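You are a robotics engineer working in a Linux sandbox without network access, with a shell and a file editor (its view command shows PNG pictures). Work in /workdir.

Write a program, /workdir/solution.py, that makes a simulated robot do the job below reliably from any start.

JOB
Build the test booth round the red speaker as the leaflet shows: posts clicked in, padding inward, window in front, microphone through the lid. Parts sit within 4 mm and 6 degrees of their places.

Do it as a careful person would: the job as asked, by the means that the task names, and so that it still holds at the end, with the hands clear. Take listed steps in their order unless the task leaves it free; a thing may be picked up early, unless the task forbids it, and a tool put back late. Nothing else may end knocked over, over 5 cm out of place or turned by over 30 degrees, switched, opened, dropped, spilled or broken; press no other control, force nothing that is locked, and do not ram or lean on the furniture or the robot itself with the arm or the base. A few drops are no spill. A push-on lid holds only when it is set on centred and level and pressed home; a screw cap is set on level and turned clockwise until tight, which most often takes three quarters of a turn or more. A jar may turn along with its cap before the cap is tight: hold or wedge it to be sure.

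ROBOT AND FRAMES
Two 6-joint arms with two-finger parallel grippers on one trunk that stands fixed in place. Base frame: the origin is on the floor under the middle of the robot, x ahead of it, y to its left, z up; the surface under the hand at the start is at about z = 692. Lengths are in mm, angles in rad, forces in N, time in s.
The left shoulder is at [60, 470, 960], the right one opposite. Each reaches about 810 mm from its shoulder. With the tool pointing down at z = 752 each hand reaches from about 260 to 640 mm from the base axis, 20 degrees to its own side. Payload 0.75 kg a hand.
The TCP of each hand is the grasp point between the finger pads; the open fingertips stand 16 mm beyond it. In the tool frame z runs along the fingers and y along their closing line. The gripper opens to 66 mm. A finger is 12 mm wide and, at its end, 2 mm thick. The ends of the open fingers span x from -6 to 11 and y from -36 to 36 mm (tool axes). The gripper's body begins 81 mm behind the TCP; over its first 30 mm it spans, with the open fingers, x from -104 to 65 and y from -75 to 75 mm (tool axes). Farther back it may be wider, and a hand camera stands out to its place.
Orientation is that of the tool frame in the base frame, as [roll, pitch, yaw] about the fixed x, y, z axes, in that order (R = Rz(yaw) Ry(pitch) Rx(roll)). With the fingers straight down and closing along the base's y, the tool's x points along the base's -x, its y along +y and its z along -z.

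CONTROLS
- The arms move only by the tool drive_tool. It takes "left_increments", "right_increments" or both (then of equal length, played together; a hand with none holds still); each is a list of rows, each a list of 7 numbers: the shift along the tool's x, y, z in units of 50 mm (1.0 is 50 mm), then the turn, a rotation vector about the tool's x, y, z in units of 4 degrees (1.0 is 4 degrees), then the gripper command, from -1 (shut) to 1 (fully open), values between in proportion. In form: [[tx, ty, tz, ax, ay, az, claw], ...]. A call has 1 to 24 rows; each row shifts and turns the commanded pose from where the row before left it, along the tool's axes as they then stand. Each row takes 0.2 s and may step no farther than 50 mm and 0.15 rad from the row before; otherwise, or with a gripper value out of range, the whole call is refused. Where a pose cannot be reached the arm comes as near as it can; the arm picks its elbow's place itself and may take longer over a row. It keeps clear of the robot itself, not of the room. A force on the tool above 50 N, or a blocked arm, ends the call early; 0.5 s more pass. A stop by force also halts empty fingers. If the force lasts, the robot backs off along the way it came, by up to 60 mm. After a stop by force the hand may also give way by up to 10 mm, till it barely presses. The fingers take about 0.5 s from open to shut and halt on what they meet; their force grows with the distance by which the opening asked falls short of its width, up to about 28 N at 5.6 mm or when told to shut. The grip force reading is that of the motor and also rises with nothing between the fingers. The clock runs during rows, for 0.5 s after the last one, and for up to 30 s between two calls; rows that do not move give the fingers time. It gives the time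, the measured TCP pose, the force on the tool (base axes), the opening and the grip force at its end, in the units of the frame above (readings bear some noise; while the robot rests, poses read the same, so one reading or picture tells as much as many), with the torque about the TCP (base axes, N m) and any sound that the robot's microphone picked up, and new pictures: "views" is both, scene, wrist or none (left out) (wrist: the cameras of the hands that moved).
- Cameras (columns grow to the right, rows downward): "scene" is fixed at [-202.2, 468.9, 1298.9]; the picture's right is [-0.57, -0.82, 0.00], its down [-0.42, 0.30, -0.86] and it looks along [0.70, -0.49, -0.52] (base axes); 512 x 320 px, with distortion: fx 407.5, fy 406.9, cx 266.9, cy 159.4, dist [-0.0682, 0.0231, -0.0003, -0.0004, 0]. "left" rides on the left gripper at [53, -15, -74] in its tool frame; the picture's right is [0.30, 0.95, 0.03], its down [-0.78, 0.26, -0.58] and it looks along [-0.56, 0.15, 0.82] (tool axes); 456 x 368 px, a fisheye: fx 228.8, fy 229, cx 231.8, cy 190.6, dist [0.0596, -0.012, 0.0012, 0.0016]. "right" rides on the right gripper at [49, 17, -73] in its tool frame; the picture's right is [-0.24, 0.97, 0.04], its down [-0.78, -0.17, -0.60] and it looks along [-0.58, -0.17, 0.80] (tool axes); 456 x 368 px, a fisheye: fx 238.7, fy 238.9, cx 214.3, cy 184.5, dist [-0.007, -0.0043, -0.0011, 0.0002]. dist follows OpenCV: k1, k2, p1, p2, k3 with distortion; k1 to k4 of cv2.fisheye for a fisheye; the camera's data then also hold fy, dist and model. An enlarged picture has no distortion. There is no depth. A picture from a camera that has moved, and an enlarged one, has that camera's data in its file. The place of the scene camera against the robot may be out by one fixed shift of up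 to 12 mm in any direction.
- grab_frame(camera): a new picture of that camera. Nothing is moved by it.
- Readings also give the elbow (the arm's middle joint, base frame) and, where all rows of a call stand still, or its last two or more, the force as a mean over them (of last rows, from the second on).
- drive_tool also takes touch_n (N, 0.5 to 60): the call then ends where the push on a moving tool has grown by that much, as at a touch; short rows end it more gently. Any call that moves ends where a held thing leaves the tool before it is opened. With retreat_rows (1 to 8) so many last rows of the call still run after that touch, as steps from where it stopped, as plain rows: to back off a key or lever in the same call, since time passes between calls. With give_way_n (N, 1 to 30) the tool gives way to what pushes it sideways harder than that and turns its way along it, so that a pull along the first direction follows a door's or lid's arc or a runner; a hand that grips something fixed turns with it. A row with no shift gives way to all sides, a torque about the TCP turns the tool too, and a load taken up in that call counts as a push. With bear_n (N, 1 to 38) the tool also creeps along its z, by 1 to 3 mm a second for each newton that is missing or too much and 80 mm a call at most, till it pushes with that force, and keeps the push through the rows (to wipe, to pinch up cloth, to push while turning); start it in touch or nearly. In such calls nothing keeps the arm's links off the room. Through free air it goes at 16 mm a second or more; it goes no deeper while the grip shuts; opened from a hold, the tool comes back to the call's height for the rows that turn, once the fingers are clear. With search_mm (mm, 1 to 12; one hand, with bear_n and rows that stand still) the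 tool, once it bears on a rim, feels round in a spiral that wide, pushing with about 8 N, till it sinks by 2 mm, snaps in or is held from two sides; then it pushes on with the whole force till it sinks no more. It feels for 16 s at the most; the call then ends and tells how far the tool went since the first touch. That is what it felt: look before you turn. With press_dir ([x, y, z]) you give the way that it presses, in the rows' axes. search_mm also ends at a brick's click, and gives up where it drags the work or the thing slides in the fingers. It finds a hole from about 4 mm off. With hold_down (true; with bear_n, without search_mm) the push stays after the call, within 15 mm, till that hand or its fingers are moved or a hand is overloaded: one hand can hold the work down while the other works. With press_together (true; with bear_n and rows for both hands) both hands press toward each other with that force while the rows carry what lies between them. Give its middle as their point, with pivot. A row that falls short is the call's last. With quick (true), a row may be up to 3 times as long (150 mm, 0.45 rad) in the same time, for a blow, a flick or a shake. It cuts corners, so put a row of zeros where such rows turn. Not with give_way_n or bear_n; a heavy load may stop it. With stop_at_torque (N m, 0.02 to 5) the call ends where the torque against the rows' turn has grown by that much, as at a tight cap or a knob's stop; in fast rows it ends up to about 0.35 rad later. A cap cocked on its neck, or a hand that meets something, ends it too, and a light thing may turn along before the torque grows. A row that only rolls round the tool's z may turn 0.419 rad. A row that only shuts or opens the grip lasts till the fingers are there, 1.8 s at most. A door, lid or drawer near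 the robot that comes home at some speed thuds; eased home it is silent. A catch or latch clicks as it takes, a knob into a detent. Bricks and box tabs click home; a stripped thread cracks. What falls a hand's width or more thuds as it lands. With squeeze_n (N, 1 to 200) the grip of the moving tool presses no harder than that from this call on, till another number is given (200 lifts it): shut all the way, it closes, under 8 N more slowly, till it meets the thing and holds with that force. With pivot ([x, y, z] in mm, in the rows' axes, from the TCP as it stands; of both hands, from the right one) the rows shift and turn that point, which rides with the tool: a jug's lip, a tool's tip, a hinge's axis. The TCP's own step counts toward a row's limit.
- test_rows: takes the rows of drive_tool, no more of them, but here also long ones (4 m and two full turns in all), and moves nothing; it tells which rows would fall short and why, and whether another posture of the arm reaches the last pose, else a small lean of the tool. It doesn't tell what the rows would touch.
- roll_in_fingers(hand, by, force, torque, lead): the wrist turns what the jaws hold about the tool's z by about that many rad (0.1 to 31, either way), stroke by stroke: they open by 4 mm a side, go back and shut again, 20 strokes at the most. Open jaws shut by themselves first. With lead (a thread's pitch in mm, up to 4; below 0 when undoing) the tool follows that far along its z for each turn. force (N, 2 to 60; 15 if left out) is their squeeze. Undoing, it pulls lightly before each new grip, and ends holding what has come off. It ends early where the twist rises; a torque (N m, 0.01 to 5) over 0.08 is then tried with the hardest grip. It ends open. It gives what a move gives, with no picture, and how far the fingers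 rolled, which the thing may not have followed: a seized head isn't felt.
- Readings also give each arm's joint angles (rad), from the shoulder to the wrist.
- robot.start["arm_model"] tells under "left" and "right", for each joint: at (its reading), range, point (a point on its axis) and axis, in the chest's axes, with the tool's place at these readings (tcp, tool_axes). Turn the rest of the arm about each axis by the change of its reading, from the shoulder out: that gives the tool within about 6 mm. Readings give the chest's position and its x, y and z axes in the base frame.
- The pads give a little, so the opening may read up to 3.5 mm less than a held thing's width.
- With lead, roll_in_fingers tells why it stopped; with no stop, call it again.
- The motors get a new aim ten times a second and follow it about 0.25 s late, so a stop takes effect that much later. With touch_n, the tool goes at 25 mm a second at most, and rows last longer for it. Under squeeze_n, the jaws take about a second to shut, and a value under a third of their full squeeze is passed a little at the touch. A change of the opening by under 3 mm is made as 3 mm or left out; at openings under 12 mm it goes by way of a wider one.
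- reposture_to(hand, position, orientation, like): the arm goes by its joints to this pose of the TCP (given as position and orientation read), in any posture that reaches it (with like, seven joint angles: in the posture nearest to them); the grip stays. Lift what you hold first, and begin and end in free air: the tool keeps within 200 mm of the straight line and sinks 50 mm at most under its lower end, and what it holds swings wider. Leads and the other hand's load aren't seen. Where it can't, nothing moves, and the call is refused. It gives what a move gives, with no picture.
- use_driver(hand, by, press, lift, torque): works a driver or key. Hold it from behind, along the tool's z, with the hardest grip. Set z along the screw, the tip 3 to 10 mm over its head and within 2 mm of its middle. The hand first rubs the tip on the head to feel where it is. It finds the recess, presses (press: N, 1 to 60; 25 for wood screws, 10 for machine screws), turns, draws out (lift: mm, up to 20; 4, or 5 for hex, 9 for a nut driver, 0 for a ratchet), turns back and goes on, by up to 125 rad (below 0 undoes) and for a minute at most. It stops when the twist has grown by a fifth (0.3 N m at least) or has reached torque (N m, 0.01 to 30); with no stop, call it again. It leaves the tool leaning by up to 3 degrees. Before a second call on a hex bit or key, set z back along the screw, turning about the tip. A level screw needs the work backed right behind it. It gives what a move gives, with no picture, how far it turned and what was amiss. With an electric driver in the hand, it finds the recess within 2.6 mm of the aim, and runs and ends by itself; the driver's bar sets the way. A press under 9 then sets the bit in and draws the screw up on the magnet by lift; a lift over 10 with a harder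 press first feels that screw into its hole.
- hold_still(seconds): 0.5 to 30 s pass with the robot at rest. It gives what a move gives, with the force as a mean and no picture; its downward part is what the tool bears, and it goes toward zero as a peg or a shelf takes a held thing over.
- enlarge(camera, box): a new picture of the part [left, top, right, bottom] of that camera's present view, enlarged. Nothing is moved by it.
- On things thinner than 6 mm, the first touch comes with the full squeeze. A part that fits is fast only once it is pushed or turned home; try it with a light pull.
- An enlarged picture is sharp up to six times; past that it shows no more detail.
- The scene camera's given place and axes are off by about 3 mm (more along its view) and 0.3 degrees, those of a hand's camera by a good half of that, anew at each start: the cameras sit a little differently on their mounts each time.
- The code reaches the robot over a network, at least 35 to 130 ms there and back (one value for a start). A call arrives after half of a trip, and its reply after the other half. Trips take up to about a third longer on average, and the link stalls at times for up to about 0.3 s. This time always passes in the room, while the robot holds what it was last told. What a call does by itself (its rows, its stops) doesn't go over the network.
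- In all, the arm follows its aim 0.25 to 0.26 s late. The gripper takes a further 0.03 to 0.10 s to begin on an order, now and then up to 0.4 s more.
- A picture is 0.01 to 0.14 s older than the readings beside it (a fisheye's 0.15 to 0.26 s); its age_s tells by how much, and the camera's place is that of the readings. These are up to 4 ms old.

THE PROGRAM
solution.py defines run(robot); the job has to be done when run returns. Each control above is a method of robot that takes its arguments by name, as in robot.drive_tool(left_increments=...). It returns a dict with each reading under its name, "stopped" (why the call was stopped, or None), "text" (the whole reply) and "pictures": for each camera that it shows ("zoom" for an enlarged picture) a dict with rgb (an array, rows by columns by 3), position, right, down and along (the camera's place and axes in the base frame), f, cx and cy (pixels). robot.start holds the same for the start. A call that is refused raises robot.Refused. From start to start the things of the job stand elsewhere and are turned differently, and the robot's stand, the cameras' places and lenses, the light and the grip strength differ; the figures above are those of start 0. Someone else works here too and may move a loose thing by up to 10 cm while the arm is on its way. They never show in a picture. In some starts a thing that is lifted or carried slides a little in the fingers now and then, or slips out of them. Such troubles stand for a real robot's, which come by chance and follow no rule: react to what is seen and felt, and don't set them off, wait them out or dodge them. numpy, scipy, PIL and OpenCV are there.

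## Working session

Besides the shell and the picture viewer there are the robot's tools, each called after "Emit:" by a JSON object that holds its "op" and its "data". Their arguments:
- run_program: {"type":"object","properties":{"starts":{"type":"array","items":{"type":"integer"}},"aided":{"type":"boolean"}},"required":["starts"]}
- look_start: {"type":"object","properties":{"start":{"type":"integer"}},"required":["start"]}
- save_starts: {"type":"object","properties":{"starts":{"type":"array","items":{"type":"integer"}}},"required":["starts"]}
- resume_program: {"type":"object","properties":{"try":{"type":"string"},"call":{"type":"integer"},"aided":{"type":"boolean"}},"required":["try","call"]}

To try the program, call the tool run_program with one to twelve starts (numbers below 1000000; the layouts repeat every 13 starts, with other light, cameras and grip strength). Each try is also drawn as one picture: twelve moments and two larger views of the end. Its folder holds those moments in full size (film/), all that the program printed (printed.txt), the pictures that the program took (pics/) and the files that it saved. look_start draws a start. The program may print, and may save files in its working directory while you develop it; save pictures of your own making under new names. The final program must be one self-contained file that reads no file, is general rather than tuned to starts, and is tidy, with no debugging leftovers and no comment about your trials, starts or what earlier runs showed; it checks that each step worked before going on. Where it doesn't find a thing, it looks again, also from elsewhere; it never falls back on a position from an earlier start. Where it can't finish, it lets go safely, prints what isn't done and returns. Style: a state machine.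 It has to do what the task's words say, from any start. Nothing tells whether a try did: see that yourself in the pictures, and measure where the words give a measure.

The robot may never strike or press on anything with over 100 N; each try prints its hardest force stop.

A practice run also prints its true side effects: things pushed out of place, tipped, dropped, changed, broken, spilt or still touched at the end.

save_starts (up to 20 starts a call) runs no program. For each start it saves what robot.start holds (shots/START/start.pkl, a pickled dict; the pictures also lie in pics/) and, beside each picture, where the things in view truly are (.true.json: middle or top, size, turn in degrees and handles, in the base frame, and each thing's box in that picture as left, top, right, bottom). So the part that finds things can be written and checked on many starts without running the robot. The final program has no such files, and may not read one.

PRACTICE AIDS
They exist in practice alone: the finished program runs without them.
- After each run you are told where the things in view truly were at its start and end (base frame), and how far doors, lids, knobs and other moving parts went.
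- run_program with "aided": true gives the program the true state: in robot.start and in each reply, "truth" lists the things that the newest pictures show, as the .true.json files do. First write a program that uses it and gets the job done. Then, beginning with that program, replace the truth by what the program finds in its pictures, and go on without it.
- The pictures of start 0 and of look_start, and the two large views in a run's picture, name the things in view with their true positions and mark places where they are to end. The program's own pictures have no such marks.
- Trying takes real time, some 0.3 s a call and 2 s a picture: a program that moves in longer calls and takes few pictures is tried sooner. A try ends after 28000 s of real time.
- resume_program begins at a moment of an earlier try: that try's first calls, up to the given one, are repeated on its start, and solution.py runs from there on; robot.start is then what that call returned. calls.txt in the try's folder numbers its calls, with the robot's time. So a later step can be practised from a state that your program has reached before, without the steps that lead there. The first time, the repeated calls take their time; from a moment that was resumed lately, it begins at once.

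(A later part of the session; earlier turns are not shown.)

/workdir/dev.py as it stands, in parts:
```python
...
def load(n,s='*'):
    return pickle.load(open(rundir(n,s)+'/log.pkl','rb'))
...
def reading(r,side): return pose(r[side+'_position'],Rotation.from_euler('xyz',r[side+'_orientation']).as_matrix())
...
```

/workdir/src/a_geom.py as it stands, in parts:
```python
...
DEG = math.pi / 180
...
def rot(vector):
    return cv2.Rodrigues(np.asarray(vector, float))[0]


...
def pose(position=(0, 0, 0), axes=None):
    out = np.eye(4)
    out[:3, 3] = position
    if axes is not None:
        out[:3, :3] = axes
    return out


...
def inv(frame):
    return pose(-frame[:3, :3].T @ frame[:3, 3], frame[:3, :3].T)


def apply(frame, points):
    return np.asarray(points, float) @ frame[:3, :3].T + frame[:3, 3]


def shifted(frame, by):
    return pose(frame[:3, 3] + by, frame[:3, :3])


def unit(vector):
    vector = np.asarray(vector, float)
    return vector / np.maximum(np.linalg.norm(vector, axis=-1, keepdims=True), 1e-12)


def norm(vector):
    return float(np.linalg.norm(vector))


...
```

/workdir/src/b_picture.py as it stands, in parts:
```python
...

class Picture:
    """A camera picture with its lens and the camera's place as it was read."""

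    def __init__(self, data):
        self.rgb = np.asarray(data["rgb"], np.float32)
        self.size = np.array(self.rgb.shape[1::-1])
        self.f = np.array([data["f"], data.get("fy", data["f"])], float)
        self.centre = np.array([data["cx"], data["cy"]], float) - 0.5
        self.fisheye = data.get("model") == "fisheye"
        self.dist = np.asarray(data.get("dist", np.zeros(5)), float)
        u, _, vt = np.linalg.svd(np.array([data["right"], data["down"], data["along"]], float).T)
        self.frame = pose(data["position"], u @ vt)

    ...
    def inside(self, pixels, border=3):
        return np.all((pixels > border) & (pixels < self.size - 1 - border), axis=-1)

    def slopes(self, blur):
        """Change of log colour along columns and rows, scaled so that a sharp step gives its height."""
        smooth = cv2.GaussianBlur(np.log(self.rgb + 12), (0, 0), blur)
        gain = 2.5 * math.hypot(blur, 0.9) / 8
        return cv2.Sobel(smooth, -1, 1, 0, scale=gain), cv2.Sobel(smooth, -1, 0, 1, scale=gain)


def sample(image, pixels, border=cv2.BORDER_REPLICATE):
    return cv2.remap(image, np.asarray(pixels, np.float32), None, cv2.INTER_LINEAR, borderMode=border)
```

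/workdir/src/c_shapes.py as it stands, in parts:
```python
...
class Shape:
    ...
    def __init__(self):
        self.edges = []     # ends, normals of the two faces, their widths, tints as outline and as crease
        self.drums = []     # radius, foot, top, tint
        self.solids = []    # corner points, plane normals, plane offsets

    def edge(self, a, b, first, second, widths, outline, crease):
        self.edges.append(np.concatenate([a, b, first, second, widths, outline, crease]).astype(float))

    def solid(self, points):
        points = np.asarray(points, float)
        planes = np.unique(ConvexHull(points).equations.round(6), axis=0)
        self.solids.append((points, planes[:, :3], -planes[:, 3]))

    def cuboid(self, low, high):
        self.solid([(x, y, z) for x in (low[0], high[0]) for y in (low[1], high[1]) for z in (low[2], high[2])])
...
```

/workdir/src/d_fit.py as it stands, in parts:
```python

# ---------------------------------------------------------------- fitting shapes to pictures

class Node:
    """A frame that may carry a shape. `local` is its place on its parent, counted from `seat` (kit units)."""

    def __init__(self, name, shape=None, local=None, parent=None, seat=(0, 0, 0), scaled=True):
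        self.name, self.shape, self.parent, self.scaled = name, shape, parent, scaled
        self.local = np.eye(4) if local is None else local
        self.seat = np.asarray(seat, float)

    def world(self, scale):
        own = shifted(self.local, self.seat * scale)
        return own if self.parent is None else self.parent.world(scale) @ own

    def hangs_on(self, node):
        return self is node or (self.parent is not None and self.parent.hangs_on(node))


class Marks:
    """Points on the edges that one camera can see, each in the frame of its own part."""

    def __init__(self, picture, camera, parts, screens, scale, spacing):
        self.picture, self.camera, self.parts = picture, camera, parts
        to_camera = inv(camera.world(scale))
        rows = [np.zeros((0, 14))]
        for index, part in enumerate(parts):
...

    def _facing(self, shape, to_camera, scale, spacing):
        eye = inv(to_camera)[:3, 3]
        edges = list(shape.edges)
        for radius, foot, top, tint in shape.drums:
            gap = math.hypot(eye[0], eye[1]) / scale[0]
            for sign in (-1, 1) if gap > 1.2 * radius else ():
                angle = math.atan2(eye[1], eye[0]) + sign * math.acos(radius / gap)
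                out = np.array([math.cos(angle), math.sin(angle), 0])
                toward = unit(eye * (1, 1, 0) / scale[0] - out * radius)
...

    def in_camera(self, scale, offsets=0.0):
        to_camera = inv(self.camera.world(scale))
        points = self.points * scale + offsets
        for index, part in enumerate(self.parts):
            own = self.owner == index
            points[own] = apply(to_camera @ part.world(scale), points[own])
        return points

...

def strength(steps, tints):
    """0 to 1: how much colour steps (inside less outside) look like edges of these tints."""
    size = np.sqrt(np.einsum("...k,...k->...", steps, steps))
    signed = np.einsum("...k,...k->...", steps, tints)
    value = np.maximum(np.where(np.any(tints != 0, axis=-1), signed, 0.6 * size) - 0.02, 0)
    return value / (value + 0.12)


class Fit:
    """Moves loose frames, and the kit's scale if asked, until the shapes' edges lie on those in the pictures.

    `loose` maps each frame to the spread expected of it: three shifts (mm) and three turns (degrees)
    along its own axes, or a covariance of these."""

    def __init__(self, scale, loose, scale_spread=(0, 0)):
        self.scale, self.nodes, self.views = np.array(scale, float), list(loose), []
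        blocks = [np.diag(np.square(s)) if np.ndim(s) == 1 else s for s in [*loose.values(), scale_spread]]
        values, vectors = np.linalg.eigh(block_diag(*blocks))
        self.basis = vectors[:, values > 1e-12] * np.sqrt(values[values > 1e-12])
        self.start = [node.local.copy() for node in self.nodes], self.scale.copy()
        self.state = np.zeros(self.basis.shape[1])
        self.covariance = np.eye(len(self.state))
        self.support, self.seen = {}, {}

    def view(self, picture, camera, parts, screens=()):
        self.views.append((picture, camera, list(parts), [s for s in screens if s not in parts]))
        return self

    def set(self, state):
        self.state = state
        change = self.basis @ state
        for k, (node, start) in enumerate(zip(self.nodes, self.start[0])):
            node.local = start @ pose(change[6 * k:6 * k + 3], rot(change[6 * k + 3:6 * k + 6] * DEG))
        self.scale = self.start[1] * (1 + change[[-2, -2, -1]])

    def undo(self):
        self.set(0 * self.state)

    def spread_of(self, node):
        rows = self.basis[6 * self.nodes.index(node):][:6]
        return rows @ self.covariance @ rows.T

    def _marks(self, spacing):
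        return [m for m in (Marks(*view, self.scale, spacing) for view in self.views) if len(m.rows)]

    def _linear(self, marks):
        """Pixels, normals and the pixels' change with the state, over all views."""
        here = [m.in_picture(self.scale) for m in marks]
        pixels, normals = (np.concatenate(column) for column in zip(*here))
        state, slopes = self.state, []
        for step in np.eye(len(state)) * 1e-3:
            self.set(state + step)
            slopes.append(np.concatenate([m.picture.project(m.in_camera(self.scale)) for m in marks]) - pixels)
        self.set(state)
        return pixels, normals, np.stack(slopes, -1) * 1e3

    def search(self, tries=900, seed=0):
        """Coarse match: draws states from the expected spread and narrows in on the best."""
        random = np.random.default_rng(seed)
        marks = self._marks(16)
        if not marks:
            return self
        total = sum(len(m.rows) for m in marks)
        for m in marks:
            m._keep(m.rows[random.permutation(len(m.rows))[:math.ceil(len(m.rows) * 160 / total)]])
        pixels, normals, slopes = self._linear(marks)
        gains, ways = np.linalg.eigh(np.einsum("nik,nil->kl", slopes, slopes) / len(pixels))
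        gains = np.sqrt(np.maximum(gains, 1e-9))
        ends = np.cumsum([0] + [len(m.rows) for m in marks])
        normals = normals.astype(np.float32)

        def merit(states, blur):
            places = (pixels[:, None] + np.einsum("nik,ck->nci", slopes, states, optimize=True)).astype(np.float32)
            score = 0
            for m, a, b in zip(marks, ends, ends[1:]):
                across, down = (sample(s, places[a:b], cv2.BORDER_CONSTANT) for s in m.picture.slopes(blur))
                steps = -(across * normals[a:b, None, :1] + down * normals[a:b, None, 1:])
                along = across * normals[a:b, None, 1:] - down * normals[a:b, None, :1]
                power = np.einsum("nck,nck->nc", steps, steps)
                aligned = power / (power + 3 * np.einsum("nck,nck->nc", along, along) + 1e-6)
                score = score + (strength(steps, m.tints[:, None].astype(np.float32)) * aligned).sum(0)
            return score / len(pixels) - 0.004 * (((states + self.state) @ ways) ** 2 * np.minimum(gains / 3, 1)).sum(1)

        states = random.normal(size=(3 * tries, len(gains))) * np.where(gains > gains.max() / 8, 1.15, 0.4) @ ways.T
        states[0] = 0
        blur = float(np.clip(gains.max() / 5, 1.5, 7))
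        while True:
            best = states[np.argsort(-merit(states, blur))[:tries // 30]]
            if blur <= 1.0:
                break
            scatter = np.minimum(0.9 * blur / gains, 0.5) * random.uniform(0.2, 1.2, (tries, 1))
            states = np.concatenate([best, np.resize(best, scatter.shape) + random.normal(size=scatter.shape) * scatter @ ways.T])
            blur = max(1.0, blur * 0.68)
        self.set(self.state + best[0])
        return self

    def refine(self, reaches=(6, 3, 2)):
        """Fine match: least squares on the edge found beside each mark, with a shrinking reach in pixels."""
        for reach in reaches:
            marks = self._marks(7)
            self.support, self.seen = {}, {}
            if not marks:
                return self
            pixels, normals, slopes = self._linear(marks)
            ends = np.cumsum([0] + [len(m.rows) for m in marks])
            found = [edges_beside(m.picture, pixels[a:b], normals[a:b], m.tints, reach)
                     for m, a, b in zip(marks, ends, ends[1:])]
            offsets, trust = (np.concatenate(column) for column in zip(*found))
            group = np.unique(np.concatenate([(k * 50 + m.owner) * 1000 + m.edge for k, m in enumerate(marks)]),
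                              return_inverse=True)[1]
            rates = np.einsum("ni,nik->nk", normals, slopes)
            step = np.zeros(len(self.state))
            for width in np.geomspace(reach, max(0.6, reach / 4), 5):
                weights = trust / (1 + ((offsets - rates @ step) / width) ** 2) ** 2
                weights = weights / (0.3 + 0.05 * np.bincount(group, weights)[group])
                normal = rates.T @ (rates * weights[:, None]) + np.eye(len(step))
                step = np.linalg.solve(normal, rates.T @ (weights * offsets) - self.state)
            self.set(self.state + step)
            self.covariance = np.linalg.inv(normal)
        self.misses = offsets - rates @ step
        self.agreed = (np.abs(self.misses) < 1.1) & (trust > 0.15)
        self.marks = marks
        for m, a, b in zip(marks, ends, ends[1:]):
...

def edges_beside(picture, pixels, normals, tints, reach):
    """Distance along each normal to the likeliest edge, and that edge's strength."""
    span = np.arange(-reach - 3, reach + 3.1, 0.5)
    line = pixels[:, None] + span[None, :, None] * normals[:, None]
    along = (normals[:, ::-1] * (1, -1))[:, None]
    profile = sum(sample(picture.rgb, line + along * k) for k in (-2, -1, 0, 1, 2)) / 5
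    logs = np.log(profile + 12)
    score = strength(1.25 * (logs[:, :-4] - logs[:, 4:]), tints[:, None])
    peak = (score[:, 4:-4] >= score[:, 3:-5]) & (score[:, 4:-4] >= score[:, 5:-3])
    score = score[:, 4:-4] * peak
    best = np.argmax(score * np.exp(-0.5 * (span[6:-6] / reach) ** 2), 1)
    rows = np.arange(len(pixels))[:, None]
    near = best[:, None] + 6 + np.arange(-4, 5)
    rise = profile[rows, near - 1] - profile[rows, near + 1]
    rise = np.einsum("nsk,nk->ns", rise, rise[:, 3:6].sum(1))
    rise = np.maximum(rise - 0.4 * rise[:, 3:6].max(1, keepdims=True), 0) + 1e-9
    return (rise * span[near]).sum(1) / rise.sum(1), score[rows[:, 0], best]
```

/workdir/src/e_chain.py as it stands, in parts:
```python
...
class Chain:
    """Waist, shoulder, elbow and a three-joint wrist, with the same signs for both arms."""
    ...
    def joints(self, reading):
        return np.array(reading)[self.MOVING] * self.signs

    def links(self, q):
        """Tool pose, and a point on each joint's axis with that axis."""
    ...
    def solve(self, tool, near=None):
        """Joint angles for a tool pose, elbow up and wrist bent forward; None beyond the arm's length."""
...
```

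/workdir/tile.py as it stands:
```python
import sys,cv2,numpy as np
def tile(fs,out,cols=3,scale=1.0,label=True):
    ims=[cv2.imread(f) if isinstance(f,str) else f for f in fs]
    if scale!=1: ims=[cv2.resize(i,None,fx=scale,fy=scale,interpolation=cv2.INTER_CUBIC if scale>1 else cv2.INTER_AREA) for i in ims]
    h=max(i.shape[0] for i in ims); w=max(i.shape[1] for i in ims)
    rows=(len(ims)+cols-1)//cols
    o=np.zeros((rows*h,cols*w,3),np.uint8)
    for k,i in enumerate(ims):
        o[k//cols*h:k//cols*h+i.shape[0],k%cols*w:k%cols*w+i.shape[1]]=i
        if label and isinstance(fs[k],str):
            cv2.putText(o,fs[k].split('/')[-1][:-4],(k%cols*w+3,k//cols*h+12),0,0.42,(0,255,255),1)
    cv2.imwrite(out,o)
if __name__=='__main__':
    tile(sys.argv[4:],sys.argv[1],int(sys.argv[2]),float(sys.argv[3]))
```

```bash
cd /workdir && cat > exp/lag.py <<'EOF'
import sys; sys.path.insert(0,'/workdir')
from dev import *
for run,st in ((5,12),(5,6),(5,3),(5,10)):
    log=load(run,st); s0=log[0][2]; chest=pose(s0['chest position'],np.array(s0['chest axes']).T)
    for side in ('left','right'):
        ch=Chain(s0['arm_model'][side],chest); R=[]
        for i,(n,k,r) in enumerate(log):
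            if n=='drive_tool' and log[i+1][1]=='cmd' and log[i+1][2][0]==side and not r['stopped']:
                q=ch.solve(reading(r,side),ch.joints(r[side+'_joint angles'])); C=log[i+1][2][1]; qc=ch.solve(C,q)
                if qc is None: continue
                rows=[w for w in k[side+'_increments'] if np.abs(w[:6]).max()>1e-6]
                if not rows: continue
                w=np.array(rows[-1]); qp=ch.solve(C@inv(pose(w[:3]*50,rot(w[3:6]*4*DEG))),q)
                T,P,A=ch.links(q); g=-np.cross(A,T[:3,3]-T[:3,2]*120-P)[:,2]/500
                R.append(((qc-q)/DEG,(qc-qp)/DEG,g))
        d,v,g=map(np.array,zip(*R)); out=[]
        for j in range(6):
            m=np.abs(v[:,j])>.4
            A=np.c_[np.ones(len(d)),np.sign(v[:,j]),g[:,j],np.sign(v[:,j])*np.abs(g[:,j])][m]; x=np.linalg.solve(A.T@A+.003*np.eye(4),A.T@d[m,j]); out.append('%+.2f %+.2f %+.2f %+.2f (%.2f)'%(*x,np.std(d[m,j]-A@x)))
        print(st,side[0],' | '.join(out))
EOF
python3 exp/lag.py; python3 - <<'EOF'
import sys; sys.path.insert(0,'/workdir')
from dev import *
for st in (0,13):
  log=load(6,st); s0=log[0][2]; ch=Chain(s0['arm_model']['right'],pose(s0['chest position'],np.array(s0['chest axes']).T)); side='right'
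  for i,(n,k,r) in enumerate(log):
    if n=='drive_tool' and i+2<len(log) and log[i+2][1]=='tag' and log[i+2][2] in('press','down'):
        q=ch.solve(reading(r,side),ch.joints(r[side+'_joint angles'])); C=log[i+1][2][1]; qc=ch.solve(C,q)
        T,P,A=ch.links(q); tau=np.cross(A,T[:3,3]-P)@np.array(r[side+'_force'])/1000+A@np.array(r[side+'_torque'])
        print((qc-q)/DEG,tau,r[side+'_force'],r[side+'_position'])
EOF
```

```text
12 l -0.16 +0.05 +0.00 +0.00 (0.33) | +4.19 +3.50 -4.31 -2.59 (0.22) | -4.66 +4.11 +7.55 -6.42 (0.70) | +0.22 +0.12 +5.57 +2.93 (0.36) | -0.20 +0.30 -4.28 -2.76 (0.53) | -0.03 +0.36 -0.00 +0.00 (0.47)
12 r +0.15 +0.13 +0.00 +0.00 (0.27) | -0.17 -0.35 -0.55 +1.14 (0.28) | -1.19 +2.00 +1.89 -2.85 (0.29) | -0.67 +0.31 -2.08 -4.40 (0.34) | -0.16 +0.19 -1.91 +0.98 (0.39) | +0.48 +0.27 +0.00 +0.00 (0.36)
6 l -0.22 +0.09 +0.00 +0.00 (0.29) | +0.78 +0.53 -0.99 +0.15 (0.21) | -3.07 -0.67 +3.90 +1.55 (0.33) | +0.46 +0.28 +5.12 -1.04 (0.37) | +0.19 +0.09 -2.01 +0.84 (0.21) | -0.27 +0.19 -0.00 +0.00 (0.46)
6 r +0.27 +0.08 +0.00 +0.00 (0.29) | +0.59 +0.30 -1.18 +0.39 (0.18) | -0.04 +6.29 +0.14 -9.84 (0.36) | -0.67 +0.22 +1.32 -4.29 (0.34) | -0.08 +0.16 +1.04 +1.25 (0.21) | +0.32 +0.13 +0.00 +0.00 (0.43)
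3 l -0.04 +0.14 +0.00 +0.00 (0.22) | +1.43 +0.73 -2.07 -0.02 (0.18) | +1.07 +1.49 -1.37 -2.29 (0.38) | -0.18 +0.31 +1.18 -3.79 (0.29) | -0.40 +0.12 +2.08 +0.15 (0.27) | +0.02 +0.35 +0.00 +0.00 (0.31)
3 r +0.31 +0.06 +0.00 +0.00 (0.47) | +0.16 +0.49 -0.17 +0.19 (0.23) | +0.34 +0.09 -1.20 +0.45 (0.26) | -1.09 -0.03 +15.59 +2.22 (0.63) | +0.04 +0.27 +1.46 -2.05 (0.33) | +0.83 -0.21 +0.00 -0.00 (0.78)
10 l -0.16 +0.02 +0.00 +0.00 (0.36) | +1.29 +0.56 -1.74 +0.06 (0.21) | +1.98 +0.23 -3.19 +0.37 (0.41) | +0.33 +0.01 +8.61 +2.62 (0.36) | -0.20 +0.20 +0.34 +0.15 (0.26) | -0.26 +0.15 +0.00 +0.00 (0.57)
10 r +0.41 +0.09 +0.00 +0.00 (0.47) | -0.26 -0.09 +0.02 +0.74 (0.34) | -0.85 +1.85 +0.81 -2.45 (0.50) | -0.66 +0.31 +3.49 -5.03 (0.29) | +0.02 -0.00 -3.77 -0.72 (0.28) | +0.63 +0.16 +0.00 -0.00 (0.52)
[ 0.06  2.3   0.32 -0.06 -3.03  0.17] [-0.12  1.08  3.4  -0.14  2.46 -0.11] [-6.4, -9.8, 2.7] [370.4, -31.1, 753.1]
[ 0.09  2.6   0.5  -0.12 -2.99  0.22] [ 0.08 -0.59  0.78 -0.02  0.94 -0.07] [-2.5, -3.5, 2.9] [371.9, -29.1, 751.7]
[ 0.09  2.85  0.28 -0.16 -2.63  0.25] [ 0.15 -1.55 -1.15  0.   -0.29 -0.08] [0.9, 1.5, 2.3] [372.5, -28.1, 748.1]
[ 0.08  2.71  0.07 -0.12 -2.68  0.27] [-0.06 -0.9   0.41 -0.1   0.76 -0.02] [-1.8, -2.8, 3.2] [371.5, -29.5, 740.8]
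[ 0.08  2.81 -0.12 -0.12 -2.59  0.28] [-0.18 -0.54  0.86 -0.09  0.97 -0.07] [-2.2, -3.9, 3.0] [371.4, -29.7, 735.9]
[ 0.09  3.02 -0.3  -0.12 -2.55  0.29] [-0.49 -0.9   0.43 -0.25  0.78 -0.05] [-1.1, -3.3, 3.3] [371.5, -29.7, 732.0]
[ 0.08  3.57 -0.57 -0.14 -2.72  0.23] [-0.27 -2.91 -0.06 -0.03  1.2   0.01] [-2.6, -4.5, 7.9] [371.5, -29.4, 731.0]
[ 0.08  4.2  -0.79 -0.14 -3.14  0.23] [-0.87 -5.63 -0.94 -0.27  1.67 -0.01] [-2.4, -6.2, 13.9] [371.6, -29.4, 731.0]
[ 0.06  4.85 -1.03 -0.07 -3.54  0.29] [-0.65 -8.04 -0.55 -0.16  3.01  0.  ] [-6.3, -11.0, 21.2] [371.6, -29.3, 731.0]
[ 0.07  5.46 -1.23 -0.07 -3.95  0.3 ] [-0.29 -9.43  2.03 -0.12  5.52 -0.02] [-15.0, -22.2, 29.2] [371.8, -29.2, 730.9]
[ 0.06  6.05 -1.37 -0.06 -4.52  0.29] [  0.03 -11.63   1.15  -0.01   6.05  -0.02] [-15.1, -21.3, 34.2] [371.8, -29.2, 730.9]
[-0.01  3.53 -1.12  0.01 -1.49  0.18] [-0.29 -1.99 -1.14 -0.08 -0.11 -0.01] [0.9, 0.3, 3.5] [370.7, -29.9, 758.0]
[-0.05  3.46 -1.07  0.02 -1.58  0.13] [ 0.14 -0.95 -0.22  0.05  0.28 -0.03] [-0.6, -0.5, 2.3] [370.4, -29.7, 752.6]
[-0.05  3.4  -1.26  0.04 -1.56  0.13] [-0.05 -0.71  0.44 -0.04  0.69 -0.05] [-1.6, -2.6, 2.7] [369.9, -30.6, 746.2]
[-0.03  3.5  -1.47  0.05 -1.51  0.14] [-0.13 -0.3   0.97  0.01  0.96 -0.01] [-2.3, -3.7, 2.5] [369.8, -31.1, 741.2]
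[-0.05  3.43 -1.65  0.07 -1.49  0.11] [-0.05  0.02  1.68 -0.04  1.41 -0.03] [-3.7, -5.5, 2.9] [369.1, -31.9, 734.8]
[-0.06  3.64 -1.82  0.08 -1.52  0.09] [ 0.09 -1.1   2.05  0.05  2.13 -0.01] [-6.1, -8.4, 6.6] [368.9, -31.9, 731.0]
[-0.06  4.28 -2.05  0.08 -1.94  0.09] [-0.55 -3.35  2.07 -0.18  3.19 -0.05] [-7.3, -12.3, 13.0] [368.9, -31.9, 731.0]
[-0.06  4.76 -1.97  0.09 -2.67  0.09] [-0.2  -5.79  2.48 -0.09  4.36 -0.03] [-11.9, -17.6, 20.1] [369.1, -31.8, 730.9]
[-0.06  5.31 -2.01  0.11 -3.29  0.08] [ 0.11 -8.46  2.54 -0.03  5.51 -0.07] [-15.4, -21.7, 27.5] [369.2, -31.7, 730.9]
[-0.05  5.74 -1.81  0.14 -3.01 -0.05] [-0.75 -9.9   0.2  -0.27  4.38 -0.02] [-9.9, -16.5, 27.6] [371.9, -28.2, 731.0]
[-0.05  6.41 -2.11  0.14 -3.37 -0.05] [  0.36 -11.25   0.66   0.13   5.37   0.01] [-14.1, -18.8, 32.2] [371.9, -28.2, 730.9]
```

```bash
cd /workdir && python3 - <<'EOF'
import sys; sys.path.insert(0,'/workdir')
from dev import *
for run,st,tags in ((6,0,'BC'),(6,13,'BC'),(7,0,'D')):
  log=load(run,st); s0=log[0][2]; ch=Chain(s0['arm_model']['right'],pose(s0['chest position'],np.array(s0['chest axes']).T)); side='right'
  for i,(n,k,r) in enumerate(log):
    if n=='drive_tool' and i+2<len(log) and log[i+2][1]=='tag' and log[i+2][2][0] in tags:
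        q=ch.solve(reading(r,side),ch.joints(r[side+'_joint angles'])); C=log[i+1][2][1]; qc=ch.solve(C,q)
        print(log[i+2][2].ljust(9),(qc-q)/DEG,reading(r,side)[:3,3]-C[:3,3])
EOF
```

```text
B2,1,1    [ 0.46  0.31 -0.43 -0.88 -0.08  0.96] [-2.1 -1.4  0.1]
B2,1,-1   [ 0.15 -0.92  0.08 -1.29  0.18  0.56] [-1.2  2.7 -5.7]
B2,3,1    [ 0.72  0.6  -0.98 -0.83  0.53  1.03] [-2.  -3.5 -0.5]
B2,3,-1   [-0.21 -0.81  0.4  -1.17 -0.3   0.66] [-1.8  4.7 -3.5]
B2,8,1    [ 0.77  0.26 -0.61 -1.    0.33  1.22] [-1.1 -2.8 -1.1]
B2,8,-1   [-0.03 -0.93  0.31 -1.11 -0.25  0.71] [-1.6  3.2 -4.7]
B2,20,1   [ 0.94  0.61 -1.1  -1.24  0.56  1.51] [-2.5 -3.9 -1. ]
B2,20,-1  [ 0.01 -1.02  0.14 -1.46 -0.09  1.02] [-2.5  3.7 -6.1]
B4,3,1    [ 0.46  0.53 -1.01 -0.94  0.43  1.  ] [-3.5 -1.9 -1.1]
B4,3,-1   [-0.19 -0.8   0.02 -1.11  0.05  0.44] [-2.6  3.9 -5.2]
B4,8,1    [ 0.62  0.23 -0.62 -0.88  0.18  1.3 ] [-1.9 -2.5 -1.3]
B4,8,-1   [-0.13 -0.71 -0.37 -1.29  0.43  0.59] [-3.5  3.6 -6.4]
B2,3,1    [ 0.82  0.7  -1.17 -1.05  0.2   1.53] [-4.  -4.4 -0.7]
B2,3,-1   [-0.04 -0.51 -0.43 -1.35  0.3   0.98] [-3.8  3.  -5.3]
B2,3,1    [ 0.52  0.35 -0.66 -0.94  0.26  1.18] [-2.1 -1.7 -0.7]
B2,3,-1   [ 0.05 -0.7  -0.03 -1.32  0.14  0.78] [-2.   3.1 -4.7]
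C2        [ 0.06 -0.28 -0.56 -1.2   0.34  0.85] [-3.7  1.8 -4.4]
C2        [ 0.35 -0.1  -0.47 -1.15  0.42  1.11] [-1.8  0.4 -2.8]
C1        [ 0.46 -0.14 -0.3  -1.11  0.22  0.9 ] [-1.2 -0.2 -2.3]
C1        [ 0.1   0.03 -0.62 -1.26  0.1   1.01] [-4.4  1.4 -2.6]
B2,1,1    [ 0.19  0.48 -1.01 -0.69  0.35  0.86] [-1.9 -2.2 -0.5]
B2,1,-1   [-0.29 -1.28 -0.41 -0.83  0.09  0.18] [ -7.1   0.3 -15.4]
B2,3,1    [ 0.12  0.34 -0.74 -0.68 -0.03  0.77] [-2.6 -1.7 -0.7]
B2,3,-1   [-0.28 -1.37  0.1  -0.93 -0.24  0.1 ] [ -6.3   1.5 -13.7]
B2,8,1    [ 0.2   0.38 -0.8  -0.42  0.3   0.58] [-0.8 -2.3 -0.3]
B2,8,-1   [-0.42 -1.61  0.55 -0.58 -0.36  0.26] [ -5.8   2.8 -13.8]
B2,20,1   [ 0.32  0.38 -0.78 -0.75  0.31  0.8 ] [-0.4 -2.4 -0.1]
B2,20,-1  [-0.22 -1.6   0.12 -0.93 -0.51  0.55] [ -6.9   0.1 -16.3]
B4,3,1    [ 0.16 -0.04 -0.29 -0.62 -0.02  0.87] [-1.1 -1.1 -2. ]
B4,3,-1   [-0.1  -1.41  0.12 -0.95 -0.35  0.44] [ -5.3   0.  -14.1]
B4,8,1    [ 0.28  0.36 -0.87 -0.84  0.28  1.16] [-1.3 -2.4 -0.9]
B4,8,-1   [-0.29 -1.4  -0.06 -0.83  0.1   0.48] [ -6.    1.4 -14.6]
B2,3,1    [ 0.28  0.7  -1.5  -0.61  0.52  1.03] [-2.1 -4.1 -0.9]
B2,3,-1   [-0.23 -1.36 -0.06 -1.    0.14  0.21] [ -5.7   1.5 -14.1]
B2,3,1    [ 0.35  0.56 -0.89 -0.73  0.06  1.23] [-0.9 -3.3  0.8]
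B2,3,-1   [-0.24 -1.29 -0.28 -1.13  0.13  0.51] [ -6.7   1.1 -14.6]
C2        [-0.07 -0.11 -0.38 -1.13 -0.01  0.9 ] [-4.1  1.2 -3. ]
C2        [ 0.03 -0.36 -0.64 -0.74  0.25  0.52] [-3.4 -1.1 -7. ]
C1        [-0.02 -0.51 -0.56 -0.75  0.28  0.6 ] [-3.7 -0.7 -8.2]
C1        [ 0.06 -0.83  0.08 -0.65 -0.09  0.73] [-2.  -0.4 -8.1]
B2,1,1    [ 0.75  0.88 -1.31 -0.69  0.97  1.12] [-1.9 -4.1 -0.2]
B2,1,-1   [-0.04 -0.63  0.06 -0.97  0.1   0.11] [-1.4  2.9 -3.9]
B2,3,1    [ 0.62  0.93 -1.23 -0.62  0.56  0.83] [-3.  -3.9  0.5]
B2,3,-1   [-0.23 -0.84  0.04 -1.09  0.25  0.5 ] [-2.   4.4 -5.4]
B2,8,1    [ 0.76  0.7  -0.96 -0.95  0.47  1.42] [-2.1 -3.4  0.2]
B2,8,-1   [-0.11 -0.56 -0.13 -1.09  0.27  0.39] [-2.2  3.4 -4.3]
B2,20,1   [ 0.75  0.9  -1.2  -0.92  0.69  1.1 ] [-2.5 -3.6  0.4]
B2,20,-1  [-0.04 -0.7  -0.26 -1.09  0.41  0.4 ] [-2.4  2.8 -5.8]
B4,3,1    [ 0.33  0.67 -1.38 -0.68  0.87  0.75] [-4.  -2.1 -1.9]
B4,3,-1   [-0.23 -0.61 -0.02 -1.09  0.2   0.39] [-2.2  4.3 -4.1]
B4,8,1    [ 0.7   0.89 -1.02 -0.91  0.13  0.93] [-3.4 -3.7  1.2]
B4,8,-1   [-0.13 -0.36 -0.51 -0.97  0.52  0.66] [-3.2  2.7 -4.7]
B2,3,1    [ 0.63  0.43 -0.75 -0.77  0.46  1.03] [-1.4 -2.7 -0.6]
B2,3,-1   [-0.24 -0.64 -0.21 -0.86  0.46  0.15] [-2.2  3.6 -5.2]
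B2,3,1    [ 0.58  0.92 -1.36 -0.74  0.63  0.84] [-3.8 -3.6 -0.2]
B2,3,-1   [ 0.03 -0.4  -0.24 -1.38  0.09  0.59] [-3.2  2.9 -3.7]
C2        [ 0.12  0.14 -1.08 -0.8   0.64  0.72] [-4.4 -0.4 -4. ]
C2        [ 0.18 -0.01 -0.6  -0.91  0.36  0.93] [-2.8  0.4 -2.8]
C1        [ 0.25  0.28 -0.76 -0.89  0.67  0.58] [-2.2  0.1 -1.6]
C1        [ 0.2   0.04 -0.71 -0.94  0.63  0.75] [-2.5  0.5 -3. ]
B2,1,1    [ 0.15  0.43 -0.91 -0.19  0.32  0.49] [-1.1 -2.7 -0.6]
B2,1,-1   [ 0.06 -0.84 -0.87 -0.68  0.53  0.2 ] [ -4.1  -2.6 -13.2]
B2,3,1    [ 0.08  0.95 -1.61 -0.09  0.64  0.11] [-2.4 -3.4  1. ]
B2,3,-1   [-0.28 -1.15 -0.08 -0.41 -0.01 -0.07] [ -5.1   0.6 -12.4]
B2,8,1    [ 0.31  0.56 -0.99 -0.15  0.4   0.45] [ 0.3 -3.9  0.4]
B2,8,-1   [-0.28 -1.33  0.07 -0.7   0.05  0.33] [ -5.2   1.6 -13.2]
B2,20,1   [ 0.37  0.43 -0.97 -0.67  0.48  0.86] [-0.1 -3.2 -0.6]
B2,20,-1  [-0.23 -1.28 -0.26 -0.92  0.34  0.56] [ -5.6   1.1 -14.3]
B4,3,1    [ 0.46  0.85 -1.64 -0.6   0.88  1.31] [-0.1 -5.   0.2]
B4,3,-1   [-0.2  -0.98 -0.29 -0.73 -0.06  0.21] [ -5.7   0.1 -11.8]
B4,8,1    [ 0.35  0.62 -1.23 -0.28  0.36  0.64] [-0.6 -4.7 -0.4]
B4,8,-1   [-0.11 -1.52  0.27 -0.59 -0.17  0.41] [ -3.9   0.1 -14.3]
B2,3,1    [ 0.23  0.75 -1.35 -0.21  0.55  0.43] [-1.1 -3.8  0.4]
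B2,3,-1   [-0.11 -1.26 -0.08 -1.    0.23  0.69] [ -4.4   0.9 -13.1]
B2,3,1    [ 0.22  0.62 -1.19 -0.03  0.57  0.24] [-0.4 -3.7  0. ]
B2,3,-1   [-0.1  -1.31  0.11 -0.89  0.12  0.4 ] [ -3.8   1.  -12.6]
C2        [ 0.11 -0.22 -0.44 -0.55  0.52  0.44] [-0.8 -0.6 -4.2]
C2        [ 0.04 -0.48 -0.68 -0.5   0.86  0.39] [-1.7 -0.8 -8. ]
C1        [ 0.03 -0.56 -0.37 -0.68  0.46  0.74] [-2.1 -0.2 -7.4]
C1        [ 0.05 -0.11 -0.4  -0.45  0.16  0.41] [-1.7 -0.8 -3.3]
D         [ 0.2   0.05  0.68 -0.79 -0.66  0.86] [0.9  2.03 3.72]
D         [ 0.22 -0.01  0.71 -0.8  -0.73  0.88] [0.8  1.73 3.32]
D         [ 0.23 -0.09  0.68 -0.86 -0.68  0.92] [0.6  1.73 2.52]
D         [ 0.23  0.    0.72 -0.86 -0.81  0.91] [0.6  1.73 3.52]
D         [ 0.22  0.12  0.72 -0.79 -0.65  0.89] [1.4  2.13 4.42]
D         [ 0.19  0.04  0.92 -0.79 -0.64  0.86] [2.   2.93 4.52]
D         [ 0.21  0.1   0.89 -0.79 -0.67  0.88] [2.   2.73 4.92]
D         [ 0.25  0.18  0.93 -0.85 -0.79  0.82] [2.1  2.73 5.82]
D         [ 0.23  0.17  0.92 -0.86 -0.78  0.81] [2.   2.83 5.72]
D         [ 0.22  0.26  0.93 -0.85 -0.7   0.8 ] [2.4  3.23 6.42]
D         [ 0.23  0.28  0.85 -0.85 -0.64  0.82] [2.3  3.03 6.22]
D         [ 0.2   0.2   0.83 -0.8  -0.71  0.77] [1.8  2.73 5.52]
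D         [ 0.19  0.26  0.73 -0.86 -0.5   0.8 ] [1.9  3.13 5.52]
D         [ 0.2   0.33  0.79 -0.86 -0.63  0.8 ] [2.   3.13 6.42]
D         [ 0.23  0.12  0.83 -0.87 -0.74  0.83] [1.6  2.53 4.82]
D         [ 0.19  0.19  0.68 -0.64 -0.38  0.55] [2.3  2.53 4.62]
D         [ 0.18  0.39  0.4  -0.64 -0.07  0.55] [2.2  2.53 5.02]
D         [ 0.19  0.31  0.55 -0.64 -0.25  0.56] [2.3  2.53 5.02]
D         [ 0.21  0.25  0.51 -0.65 -0.33  0.53] [1.9  2.03 4.42]
D         [ 0.21  0.29  0.64 -0.65 -0.44  0.52] [2.3  2.33 5.32]
D         [ 0.19  0.31  0.66 -0.65 -0.47  0.5 ] [2.2  2.53 5.52]
D         [ 0.19  0.28  0.67 -0.65 -0.46  0.51] [2.3  2.53 5.32]
D         [ 0.22  0.29  0.71 -0.65 -0.51  0.53] [2.5  2.43 5.62]
D         [ 0.21  0.4   0.58 -0.64 -0.37  0.53] [2.5  2.43 5.92]
```

```bash
cd /workdir && mkdir -p old && cp -r src old/src1 && cp dev.py old/dev1.py && git init -q . 2>/dev/null; printf 'runs\nshots\nv\npics\n*.pkl\nstart0\n__pycache__\n' > .gitignore; rm src/d_fit.py; mv src/e_chain.py src/f_chain.py
cat > src/d_belief.py <<'EOF'


# ---------------------------------------------------------------- what is known of the scene

class Belief:
    """All uncertain quantities, six numbers to each member, with one covariance (mm, degrees, percent)."""

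    def __init__(self):
        self.members, self.covariance = [], np.zeros((0, 0))
        self.size = Offsets(self, (5, 7, 0, 0, 0, 0))

    @property
    def scale(self):
        return 1 + self.size.local[[0, 0, 1]] / 100

    def add(self, member):
        self.members.append(member)
        self.covariance = block_diag(self.covariance, np.zeros((6, 6)))
        return slice(len(self.covariance) - 6, len(self.covariance))

    def saved(self):
        return [member.local for member in self.members], self.covariance.copy()

    def restore(self, saved):
        for member, local in zip(self.members, saved[0]):
            member.local = local
        self.covariance = saved[1].copy()


class Offsets:
    """Six uncertain numbers."""

    def __init__(self, belief, spread):
        self.belief, self.local = belief, np.zeros(6)
        self.rows = belief.add(self)
        self.doubt(spread)

    def nudged(self, start, change):
        return start + change

    def doubt(self, spread, afresh=False, about=None):
        """Adds a spread, taken along the axes of the frame `about` (as seen from this member) if one is given."""
        covariance = self.belief.covariance
        if afresh:
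            covariance[self.rows] = covariance[:, self.rows] = 0
        ways = np.diag(np.asarray(spread, float))
        if about is not None:
            ways = ways @ twists_of(about) / (1, 1, 1, DEG, DEG, DEG)
        covariance[self.rows, self.rows] += ways.T @ ways

    def spread(self):
        return np.sqrt(np.abs(np.diag(self.belief.covariance)[self.rows]))


class Node(Offsets):
    """An uncertain frame that may carry a shape. `local` is its place on its parent, counted from `seat`."""

    def __init__(self, belief, shape=None, parent=None, local=None, spread=(0,) * 6, seat=(0, 0, 0), scaled=True):
        super().__init__(belief, spread)
        self.shape, self.scaled = shape, scaled
        self.parent, self.seat = parent, np.asarray(seat, float)
        self.local = np.eye(4) if local is None else local

    @property
    def scale(self):
        return self.belief.scale if self.scaled else np.ones(3)

    def put(self, parent, local, spread, seat=(0, 0, 0), about=None):
        self.parent, self.local, self.seat = parent, local, np.asarray(seat, float)
        self.doubt(spread, True, about)

    def nudged(self, start, change):
        return start @ pose(change[:3], rot(change[3:] * DEG))

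    def world(self):
        own = shifted(self.local, self.seat * self.belief.scale)
        return own if self.parent is None else self.parent.world() @ own

    def at(self, point=(0, 0, 0)):
        """Where a point given in kit units lies in the base frame."""
        return apply(self.world(), np.asarray(point, float) * self.scale)

    def motions(self):
        """The members that this frame's place depends on, each with its six twists in the base frame."""
        return [(self, twists_of(self.world()))] + ([] if self.parent is None else self.parent.motions())


def twists_of(frame):
    """Rows of speed at the origin and spin: for 1 mm along, then 1 degree about, each axis of the frame."""
    axes = frame[:3, :3].T
    return np.block([[axes, np.zeros((3, 3))], [np.cross(frame[:3, 3], axes) * DEG, axes * DEG]])
EOF
python3 - <<'EOF'
s=open('/workdir/old/src1/d_fit.py').read()
facing=s[s.index('    def _facing'):s.index('    def in_camera')]
tail=s[s.index('def edges_beside'):]
strength=s[s.index('def strength'):s.index('class Fit')]
open('/workdir/src/e_fit.py','w').write('''

# ---------------------------------------------------------------- fitting shapes to pictures

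class Marks:
    """Points on the edges that one picture shows, each in the frame of its own part."""

    def __init__(self, picture, parts, screens, spacing):
        self.picture, self.parts = picture, parts
        to_camera = inv(picture.camera.world())
        rows = [np.zeros((0, 14))]
        for index, part in enumerate(parts):
            found = self._facing(part.shape, to_camera @ part.world(), part.scale, spacing)
            rows.append(np.column_stack([found, np.full(len(found), index)]))
        self.keep(np.concatenate(rows))
        points = self.in_camera()
        shown = (points[:, 2] > 20) & picture.inside(picture.project(points))
        self.keep(self.rows[shown][~hidden(points[shown], to_camera, {*parts, *screens})])

    def keep(self, rows):
        self.rows = rows
        self.points, self.tangents, self.outward, self.tints = (rows[:, k:k + 3] for k in (0, 3, 6, 9))
        self.edge, self.owner = rows[:, 12].astype(int), rows[:, 13].astype(int)

'''+facing+'''    def in_camera(self, offsets=0.0):
        to_camera = inv(self.picture.camera.world())
        points = self.points + offsets
        for index, part in enumerate(self.parts):
            own = self.owner == index
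            points[..., own, :] = apply(to_camera @ part.world(), points[..., own, :] * part.scale)
        return points

    def in_picture(self):
        """Pixels of the marks and the unit normals that point out of their edges."""
        nudges = 0.2 * np.array([0 * self.points, self.tangents, self.outward])
        pixels, along, out = self.picture.project(self.in_camera(nudges))
        normals = unit(along - pixels)[:, ::-1] * (1, -1)
        return pixels, normals * np.where(((out - pixels) * normals).sum(1) < 0, -1, 1)[:, None]

    def rates(self):
        """How the pixels change with each number of the belief."""
        camera, project = self.picture.camera, self.picture.project
        size, frame, points = camera.belief.size, camera.world(), self.in_camera()
        pixels = project(points)
        by_shift = (project(points + 0.01 * frame[:3, None, :3]) - pixels).transpose(1, 2, 0) * 100
        by_twist = np.concatenate([by_shift, np.cross(apply(frame, points)[:, None], by_shift)], -1)
        rates = np.zeros((len(points), 2, len(camera.belief.covariance)))
        for member, twists in camera.motions():
            rates[:, :, member.rows] -= by_twist @ twists.T
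        for index, part in enumerate(self.parts):
            own = self.owner == index
            for member, twists in part.motions():
                rates[own, :, member.rows] += by_twist[own] @ twists.T
        kept = size.local
        for k in (0, 1):
            size.local = kept + 0.01 * np.eye(6)[k]
            rates[:, :, size.rows.start + k] = (project(self.in_camera()) - pixels) * 100
        size.local = kept
        return rates


def hidden(points, to_camera, nodes):
    """Which points, given in a camera's frame, lie behind a solid of these nodes."""
    out = np.zeros(len(points), bool)
    for node in nodes:
        to_node = inv(to_camera @ node.world())
        eye = to_node[:3, 3] / node.scale
        rays = apply(to_node, points) / node.scale - eye
        middle, radius = node.shape.ball()
        near = np.flatnonzero(np.linalg.norm(np.cross(unit(rays), middle - eye), axis=1) < radius)
        for _, normals, offsets in node.shape.solids if len(near) else ():
            speed = rays[near] @ normals.T
            speed[np.abs(speed) < 1e-9] = 1e-9
            reach = (offsets - 0.06 - normals @ eye) / speed
            enter = np.where(speed < 0, reach, 0).max(1, initial=0)
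            leave = np.where(speed > 0, reach, 1).min(1, initial=1)
            out[near] |= enter < leave
    return out


'''+strength+'''class Fit:
    """Changes the belief, within its spread, until the parts' edges lie on those in the pictures."""

    def __init__(self, pictures, parts, screens):
        self.pictures, self.parts, self.screens = pictures, list(parts), screens
        self.belief = self.parts[0].belief
        self.start = self.belief.saved()
        values, vectors = np.linalg.eigh(self.belief.covariance)
        self.basis = vectors[:, values > 1e-9] * np.sqrt(values[values > 1e-9])
        self.state = np.zeros(self.basis.shape[1])
        self.normal = np.eye(len(self.state))
        self.marks, self.agreed, self.owner = [], np.zeros(0, bool), np.zeros(0, int)

    def set(self, state):
        self.state = state
        change = self.basis @ state
        for member, start in zip(self.belief.members, self.start[0]):
            member.local = member.nudged(start, change[member.rows])

    def accept(self):
        self.set(self.state)
        self.belief.covariance = self.basis @ np.linalg.solve(self.normal, self.basis.T)

    def _marks(self, spacing):
        return [m for m in (Marks(p, self.parts, self.screens, spacing) for p in self.pictures) if len(m.rows)]

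    def _linear(self, marks):
        """Pixels, normals and the pixels' change with the state over all pictures, and each picture's rows."""
        pixels, normals = (np.concatenate(column) for column in zip(*(m.in_picture() for m in marks)))
        rates = np.concatenate([m.rates() for m in marks])
        ends = np.cumsum([0] + [len(m.rows) for m in marks])
        return (pixels, normals, (rates.reshape(2 * len(pixels), -1) @ self.basis).reshape(len(pixels), 2, -1),
                [slice(a, b) for a, b in zip(ends, ends[1:])])

    def search(self, tries=600):
        """Coarse match: draws states from the expected spread and narrows in on the best."""
        random = np.random.default_rng(0)
        marks = self._marks(14)
        if not marks:
            return self
        total = sum(len(m.rows) for m in marks)
        for m in marks:
            m.keep(m.rows[random.permutation(len(m.rows))[:math.ceil(len(m.rows) * 130 / total)]])
        pixels, normals, rates, spans = self._linear(marks)
        flat = rates.reshape(2 * len(pixels), -1)
        gains, ways = (a[..., -8:] for a in np.linalg.eigh(flat.T @ flat / len(pixels)))
        gains, rates, origin = np.sqrt(np.maximum(gains, 1e-9)), rates @ ways, self.state @ ways

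        def merit(states, blur):
            places = pixels[:, None] + (rates @ states.T).transpose(0, 2, 1)
            score = sum(likeness(m.picture, blur, places[s], normals[s], m.tints) for m, s in zip(marks, spans))
            return score / len(pixels) - 0.004 * ((states + origin) ** 2 * np.minimum(gains / 3, 1)).sum(1)

        states = random.normal(size=(3 * tries, len(gains))) * np.where(gains > gains.max() / 8, 1.15, 0.4)
        states[0] = 0
        blur = min(BLURS, key=lambda b: abs(b - gains.max() / 5))
        for blur in BLURS[BLURS.index(blur):]:
            best = states[np.argsort(-merit(states, blur))[:tries // 30]]
            scatter = np.minimum(0.9 * blur / gains, 0.5) * random.uniform(0.2, 1.2, (tries, 1))
            states = np.concatenate([best, np.resize(best, scatter.shape) + random.normal(size=scatter.shape) * scatter])
        self.set(self.state + ways @ best[0])
        return self

    def refine(self, reaches=(6, 3, 2)):
        """Fine match: least squares on the edge found beside each mark, with a shrinking reach in pixels."""
        for reach in reaches:
            self.marks = self._marks(7)
            if not self.marks:
                self.agreed, self.owner = self.agreed[:0], self.owner[:0]
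                break
            pixels, normals, rates, spans = self._linear(self.marks)
            found = [edges_beside(m.picture, pixels[s], normals[s], m.tints, reach) for m, s in zip(self.marks, spans)]
            offsets, trust = (np.concatenate(column) for column in zip(*found))
            group = np.unique(np.concatenate([(k * 50 + m.owner) * 1000 + m.edge for k, m in enumerate(self.marks)]),
                              return_inverse=True)[1]
            rates = np.einsum("ni,nik->nk", normals, rates)
            step = np.zeros(len(self.state))
            for width in np.geomspace(reach, max(0.6, reach / 4), 5):
                weights = trust / (1 + ((offsets - rates @ step) / width) ** 2) ** 2
                weights = weights / (0.3 + 0.1 * np.bincount(group, weights)[group])
                self.normal = rates.T @ (rates * weights[:, None]) + np.eye(len(step))
                step = np.linalg.solve(self.normal, rates.T @ (weights * offsets) - self.state)
            self.set(self.state + step)
            self.agreed = (np.abs(offsets - rates @ step) < 1.2) & (trust > 0.15)
            self.owner = np.concatenate([m.owner for m in self.marks])
        return self

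    def match(self, part=None):
        """Share of the visible edges that the pictures confirm; low where few of them are in view."""
        agreed = self.agreed if part is None else self.agreed[self.owner == self.parts.index(part)]
        return agreed.sum() / max(len(agreed), 16)

    def merit(self):
        return self.match() - 0.002 * self.state @ self.state


def likeness(picture, blur, places, normals, tints):
    """For each trial (second axis of `places`), how many marks lie on a fitting edge of the blurred picture."""
    across, down = (sample(s, places, cv2.BORDER_CONSTANT) for s in picture.slopes(blur))
    nx, ny = normals.astype(np.float32).T[:, :, None, None]
    steps, along = -(across * nx + down * ny), across * ny - down * nx
    power = np.einsum("nck,nck->nc", steps, steps)
    aligned = power / (power + 3 * np.einsum("nck,nck->nc", along, along) + 1e-6)
    return (strength(steps, tints[:, None].astype(np.float32)) * aligned).sum(0)


'''+tail)
s=open('/workdir/src/b_picture.py').read()
s=s.replace('''class Picture:
    """A camera picture with its lens and the camera's place as it was read."""

    def __init__(self, data):
''','''BLURS = (7.0, 4.7, 3.2, 2.2, 1.5, 1.0)


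class Picture:
    """A picture with its lens, the camera's place as it was read (`frame`) and as it is believed (`camera`)."""

    def __init__(self, data, camera=None):
        self.camera, self.known_slopes = camera, {}
''')
s=s.replace('''        smooth = cv2.GaussianBlur(np.log(self.rgb + 12), (0, 0), blur)
        gain = 2.5 * math.hypot(blur, 0.9) / 8
        return cv2.Sobel(smooth, -1, 1, 0, scale=gain), cv2.Sobel(smooth, -1, 0, 1, scale=gain)
''','''        if blur not in self.known_slopes:
            smooth = cv2.GaussianBlur(np.log(self.rgb + 12), (0, 0), blur)
            gain = 2.5 * math.hypot(blur, 0.9) / 8
            self.known_slopes[blur] = [cv2.Sobel(smooth, -1, *order, scale=gain) for order in ((1, 0), (0, 1))]
        return self.known_slopes[blur]
''')
open('/workdir/src/b_picture.py','w').write(s)
s=open('/workdir/src/c_shapes.py').read()
s=s.replace('''        self.solids = []    # corner points, plane normals, plane offsets
''','''        self.solids = []    # corner points, plane normals, plane offsets
        self.low, self.high = np.full(3, np.inf), np.full(3, -np.inf)

    def ball(self):
        return (self.low + self.high) / 2, norm(self.high - self.low) / 2

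    def span(self, points):
        self.low, self.high = np.min([self.low, *points], axis=0), np.max([self.high, *points], axis=0)
''').replace('''crease]).astype(float))
''','''crease]).astype(float))
        self.span([a, b])
''').replace('''-planes[:, 3]))
''','''-planes[:, 3]))
        self.span(points)
''')
open('/workdir/src/c_shapes.py','w').write(s)
EOF
python3 - <<'EOF'
import pickle,glob
log=pickle.load(open(glob.glob('/workdir/runs/005_start12')[0]+'/log.pkl','rb'))
n=0
for a,k,r in log:
    if a=='enlarge':
        z=r['pictures']['zoom']; print(k,{x:z[x] for x in z if x!='rgb'}); n+=1
        if n>2: break
print([r for a,k,r in log if a=='drive_tool'][3]['text'][:1500])
log=pickle.load(open(glob.glob('/workdir/runs/003*')[0]+'/log.pkl','rb')) if glob.glob('/workdir/runs/003*/log.pkl') else []
for a,k,r in log:
    if a=='enlarge' and k['camera']=='scene':
        z=r['pictures']['zoom']; print(k,{x:z[x] for x in z if x!='rgb'}); break
EOF
ls runs/002_start6 runs/002_start6/pics | head -40
```

```text
{'camera': 'right', 'box': [123.84733699473895, 0.0, 353.84733699473895, 230.0]} {'position': array([ 448.3, -188.2, 1039.8]), 'right': array([ 0.2785,  0.9597, -0.0383]), 'down': array([ 0.6509, -0.1593,  0.7423]), 'along': array([ 0.7063, -0.2317, -0.6689]), 'f': 342.4, 'cx': 187.9, 'cy': 377.3, 'age_s': 0.194}
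{'camera': 'right', 'box': [131.25628763389287, 0.0, 361.25628763389284, 230.0]} {'position': array([ 260.9, -186.2, 1025.3]), 'right': array([0.2273, 0.9728, 0.0432]), 'down': array([ 0.2979, -0.1117,  0.948 ]), 'along': array([ 0.9272, -0.2025, -0.3152]), 'f': 339.3, 'cx': 170.0, 'cy': 378.8, 'age_s': 0.211}
{'camera': 'right', 'box': [130.16054382148857, 0.0, 360.16054382148855, 230.0]} {'position': array([ 439.8, -128.3, 1031.8]), 'right': array([ 0.7457,  0.6647, -0.0468]), 'down': array([ 0.4785, -0.4852,  0.7319]), 'along': array([ 0.4638, -0.5682, -0.6798]), 'f': 339.8, 'cx': 172.7, 'cy': 378.6, 'age_s': 0.207}
time: 11.7
left_position: [265.7, 533.3, 1070.9]
left_orientation: [-3.12, 0.037, -2.845]
left_force: [4.5, -0.8, 3.2]
left_torque: [0.05, -0.02, 0.1]
left_width: 66.1
left_grasp_force: 0.0
left_joint angles: [-0.318, -0.499, 0.0, 2.009, 0.021, 1.597, -0.021]
left_elbow: [-27.0, 441.0, 1252.0]
right_position: [267.4, -533.6, 1071.4]
right_orientation: [3.121, 0.036, 2.843]
right_force: [5.6, 0.3, 2.7]
right_torque: [-0.05, 0.03, -0.08]
right_width: 66.1
right_grasp_force: 0.1
right_joint angles: [-0.316, -0.494, 0.0, 2.002, 0.021, 1.599, -0.017]
right_elbow: [-25.1, -441.9, 1252.0]
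right joints allow a turn about the tool's z of: [2.967, -2.967]
chest position: [-0.0, -0.1, 959.9]
chest axes: [[1.0, 0.0, 0.0], [0.0, 1.0, 0.0], [0.0, 0.0, 1.0]]
runs/002_start6:
base.png
calls.txt
film
film.png
leaf.png
leaf1.png
leaf2.png
leaf3.png
leaf4.png
lid.png
pics
printed.txt
rack.png
solution.py

runs/002_start6/pics:
000_left.json
000_left.png
000_right.json
000_right.png
000_scene.json
000_scene.png
001_zoom.json
001_zoom.png
002_zoom.json
002_zoom.png
003_zoom.json
003_zoom.png
004_zoom.json
004_zoom.png
005_zoom.json
005_zoom.png
006_zoom.json
006_zoom.png
007_zoom.json
007_zoom.png
008_zoom.json
008_zoom.png
```

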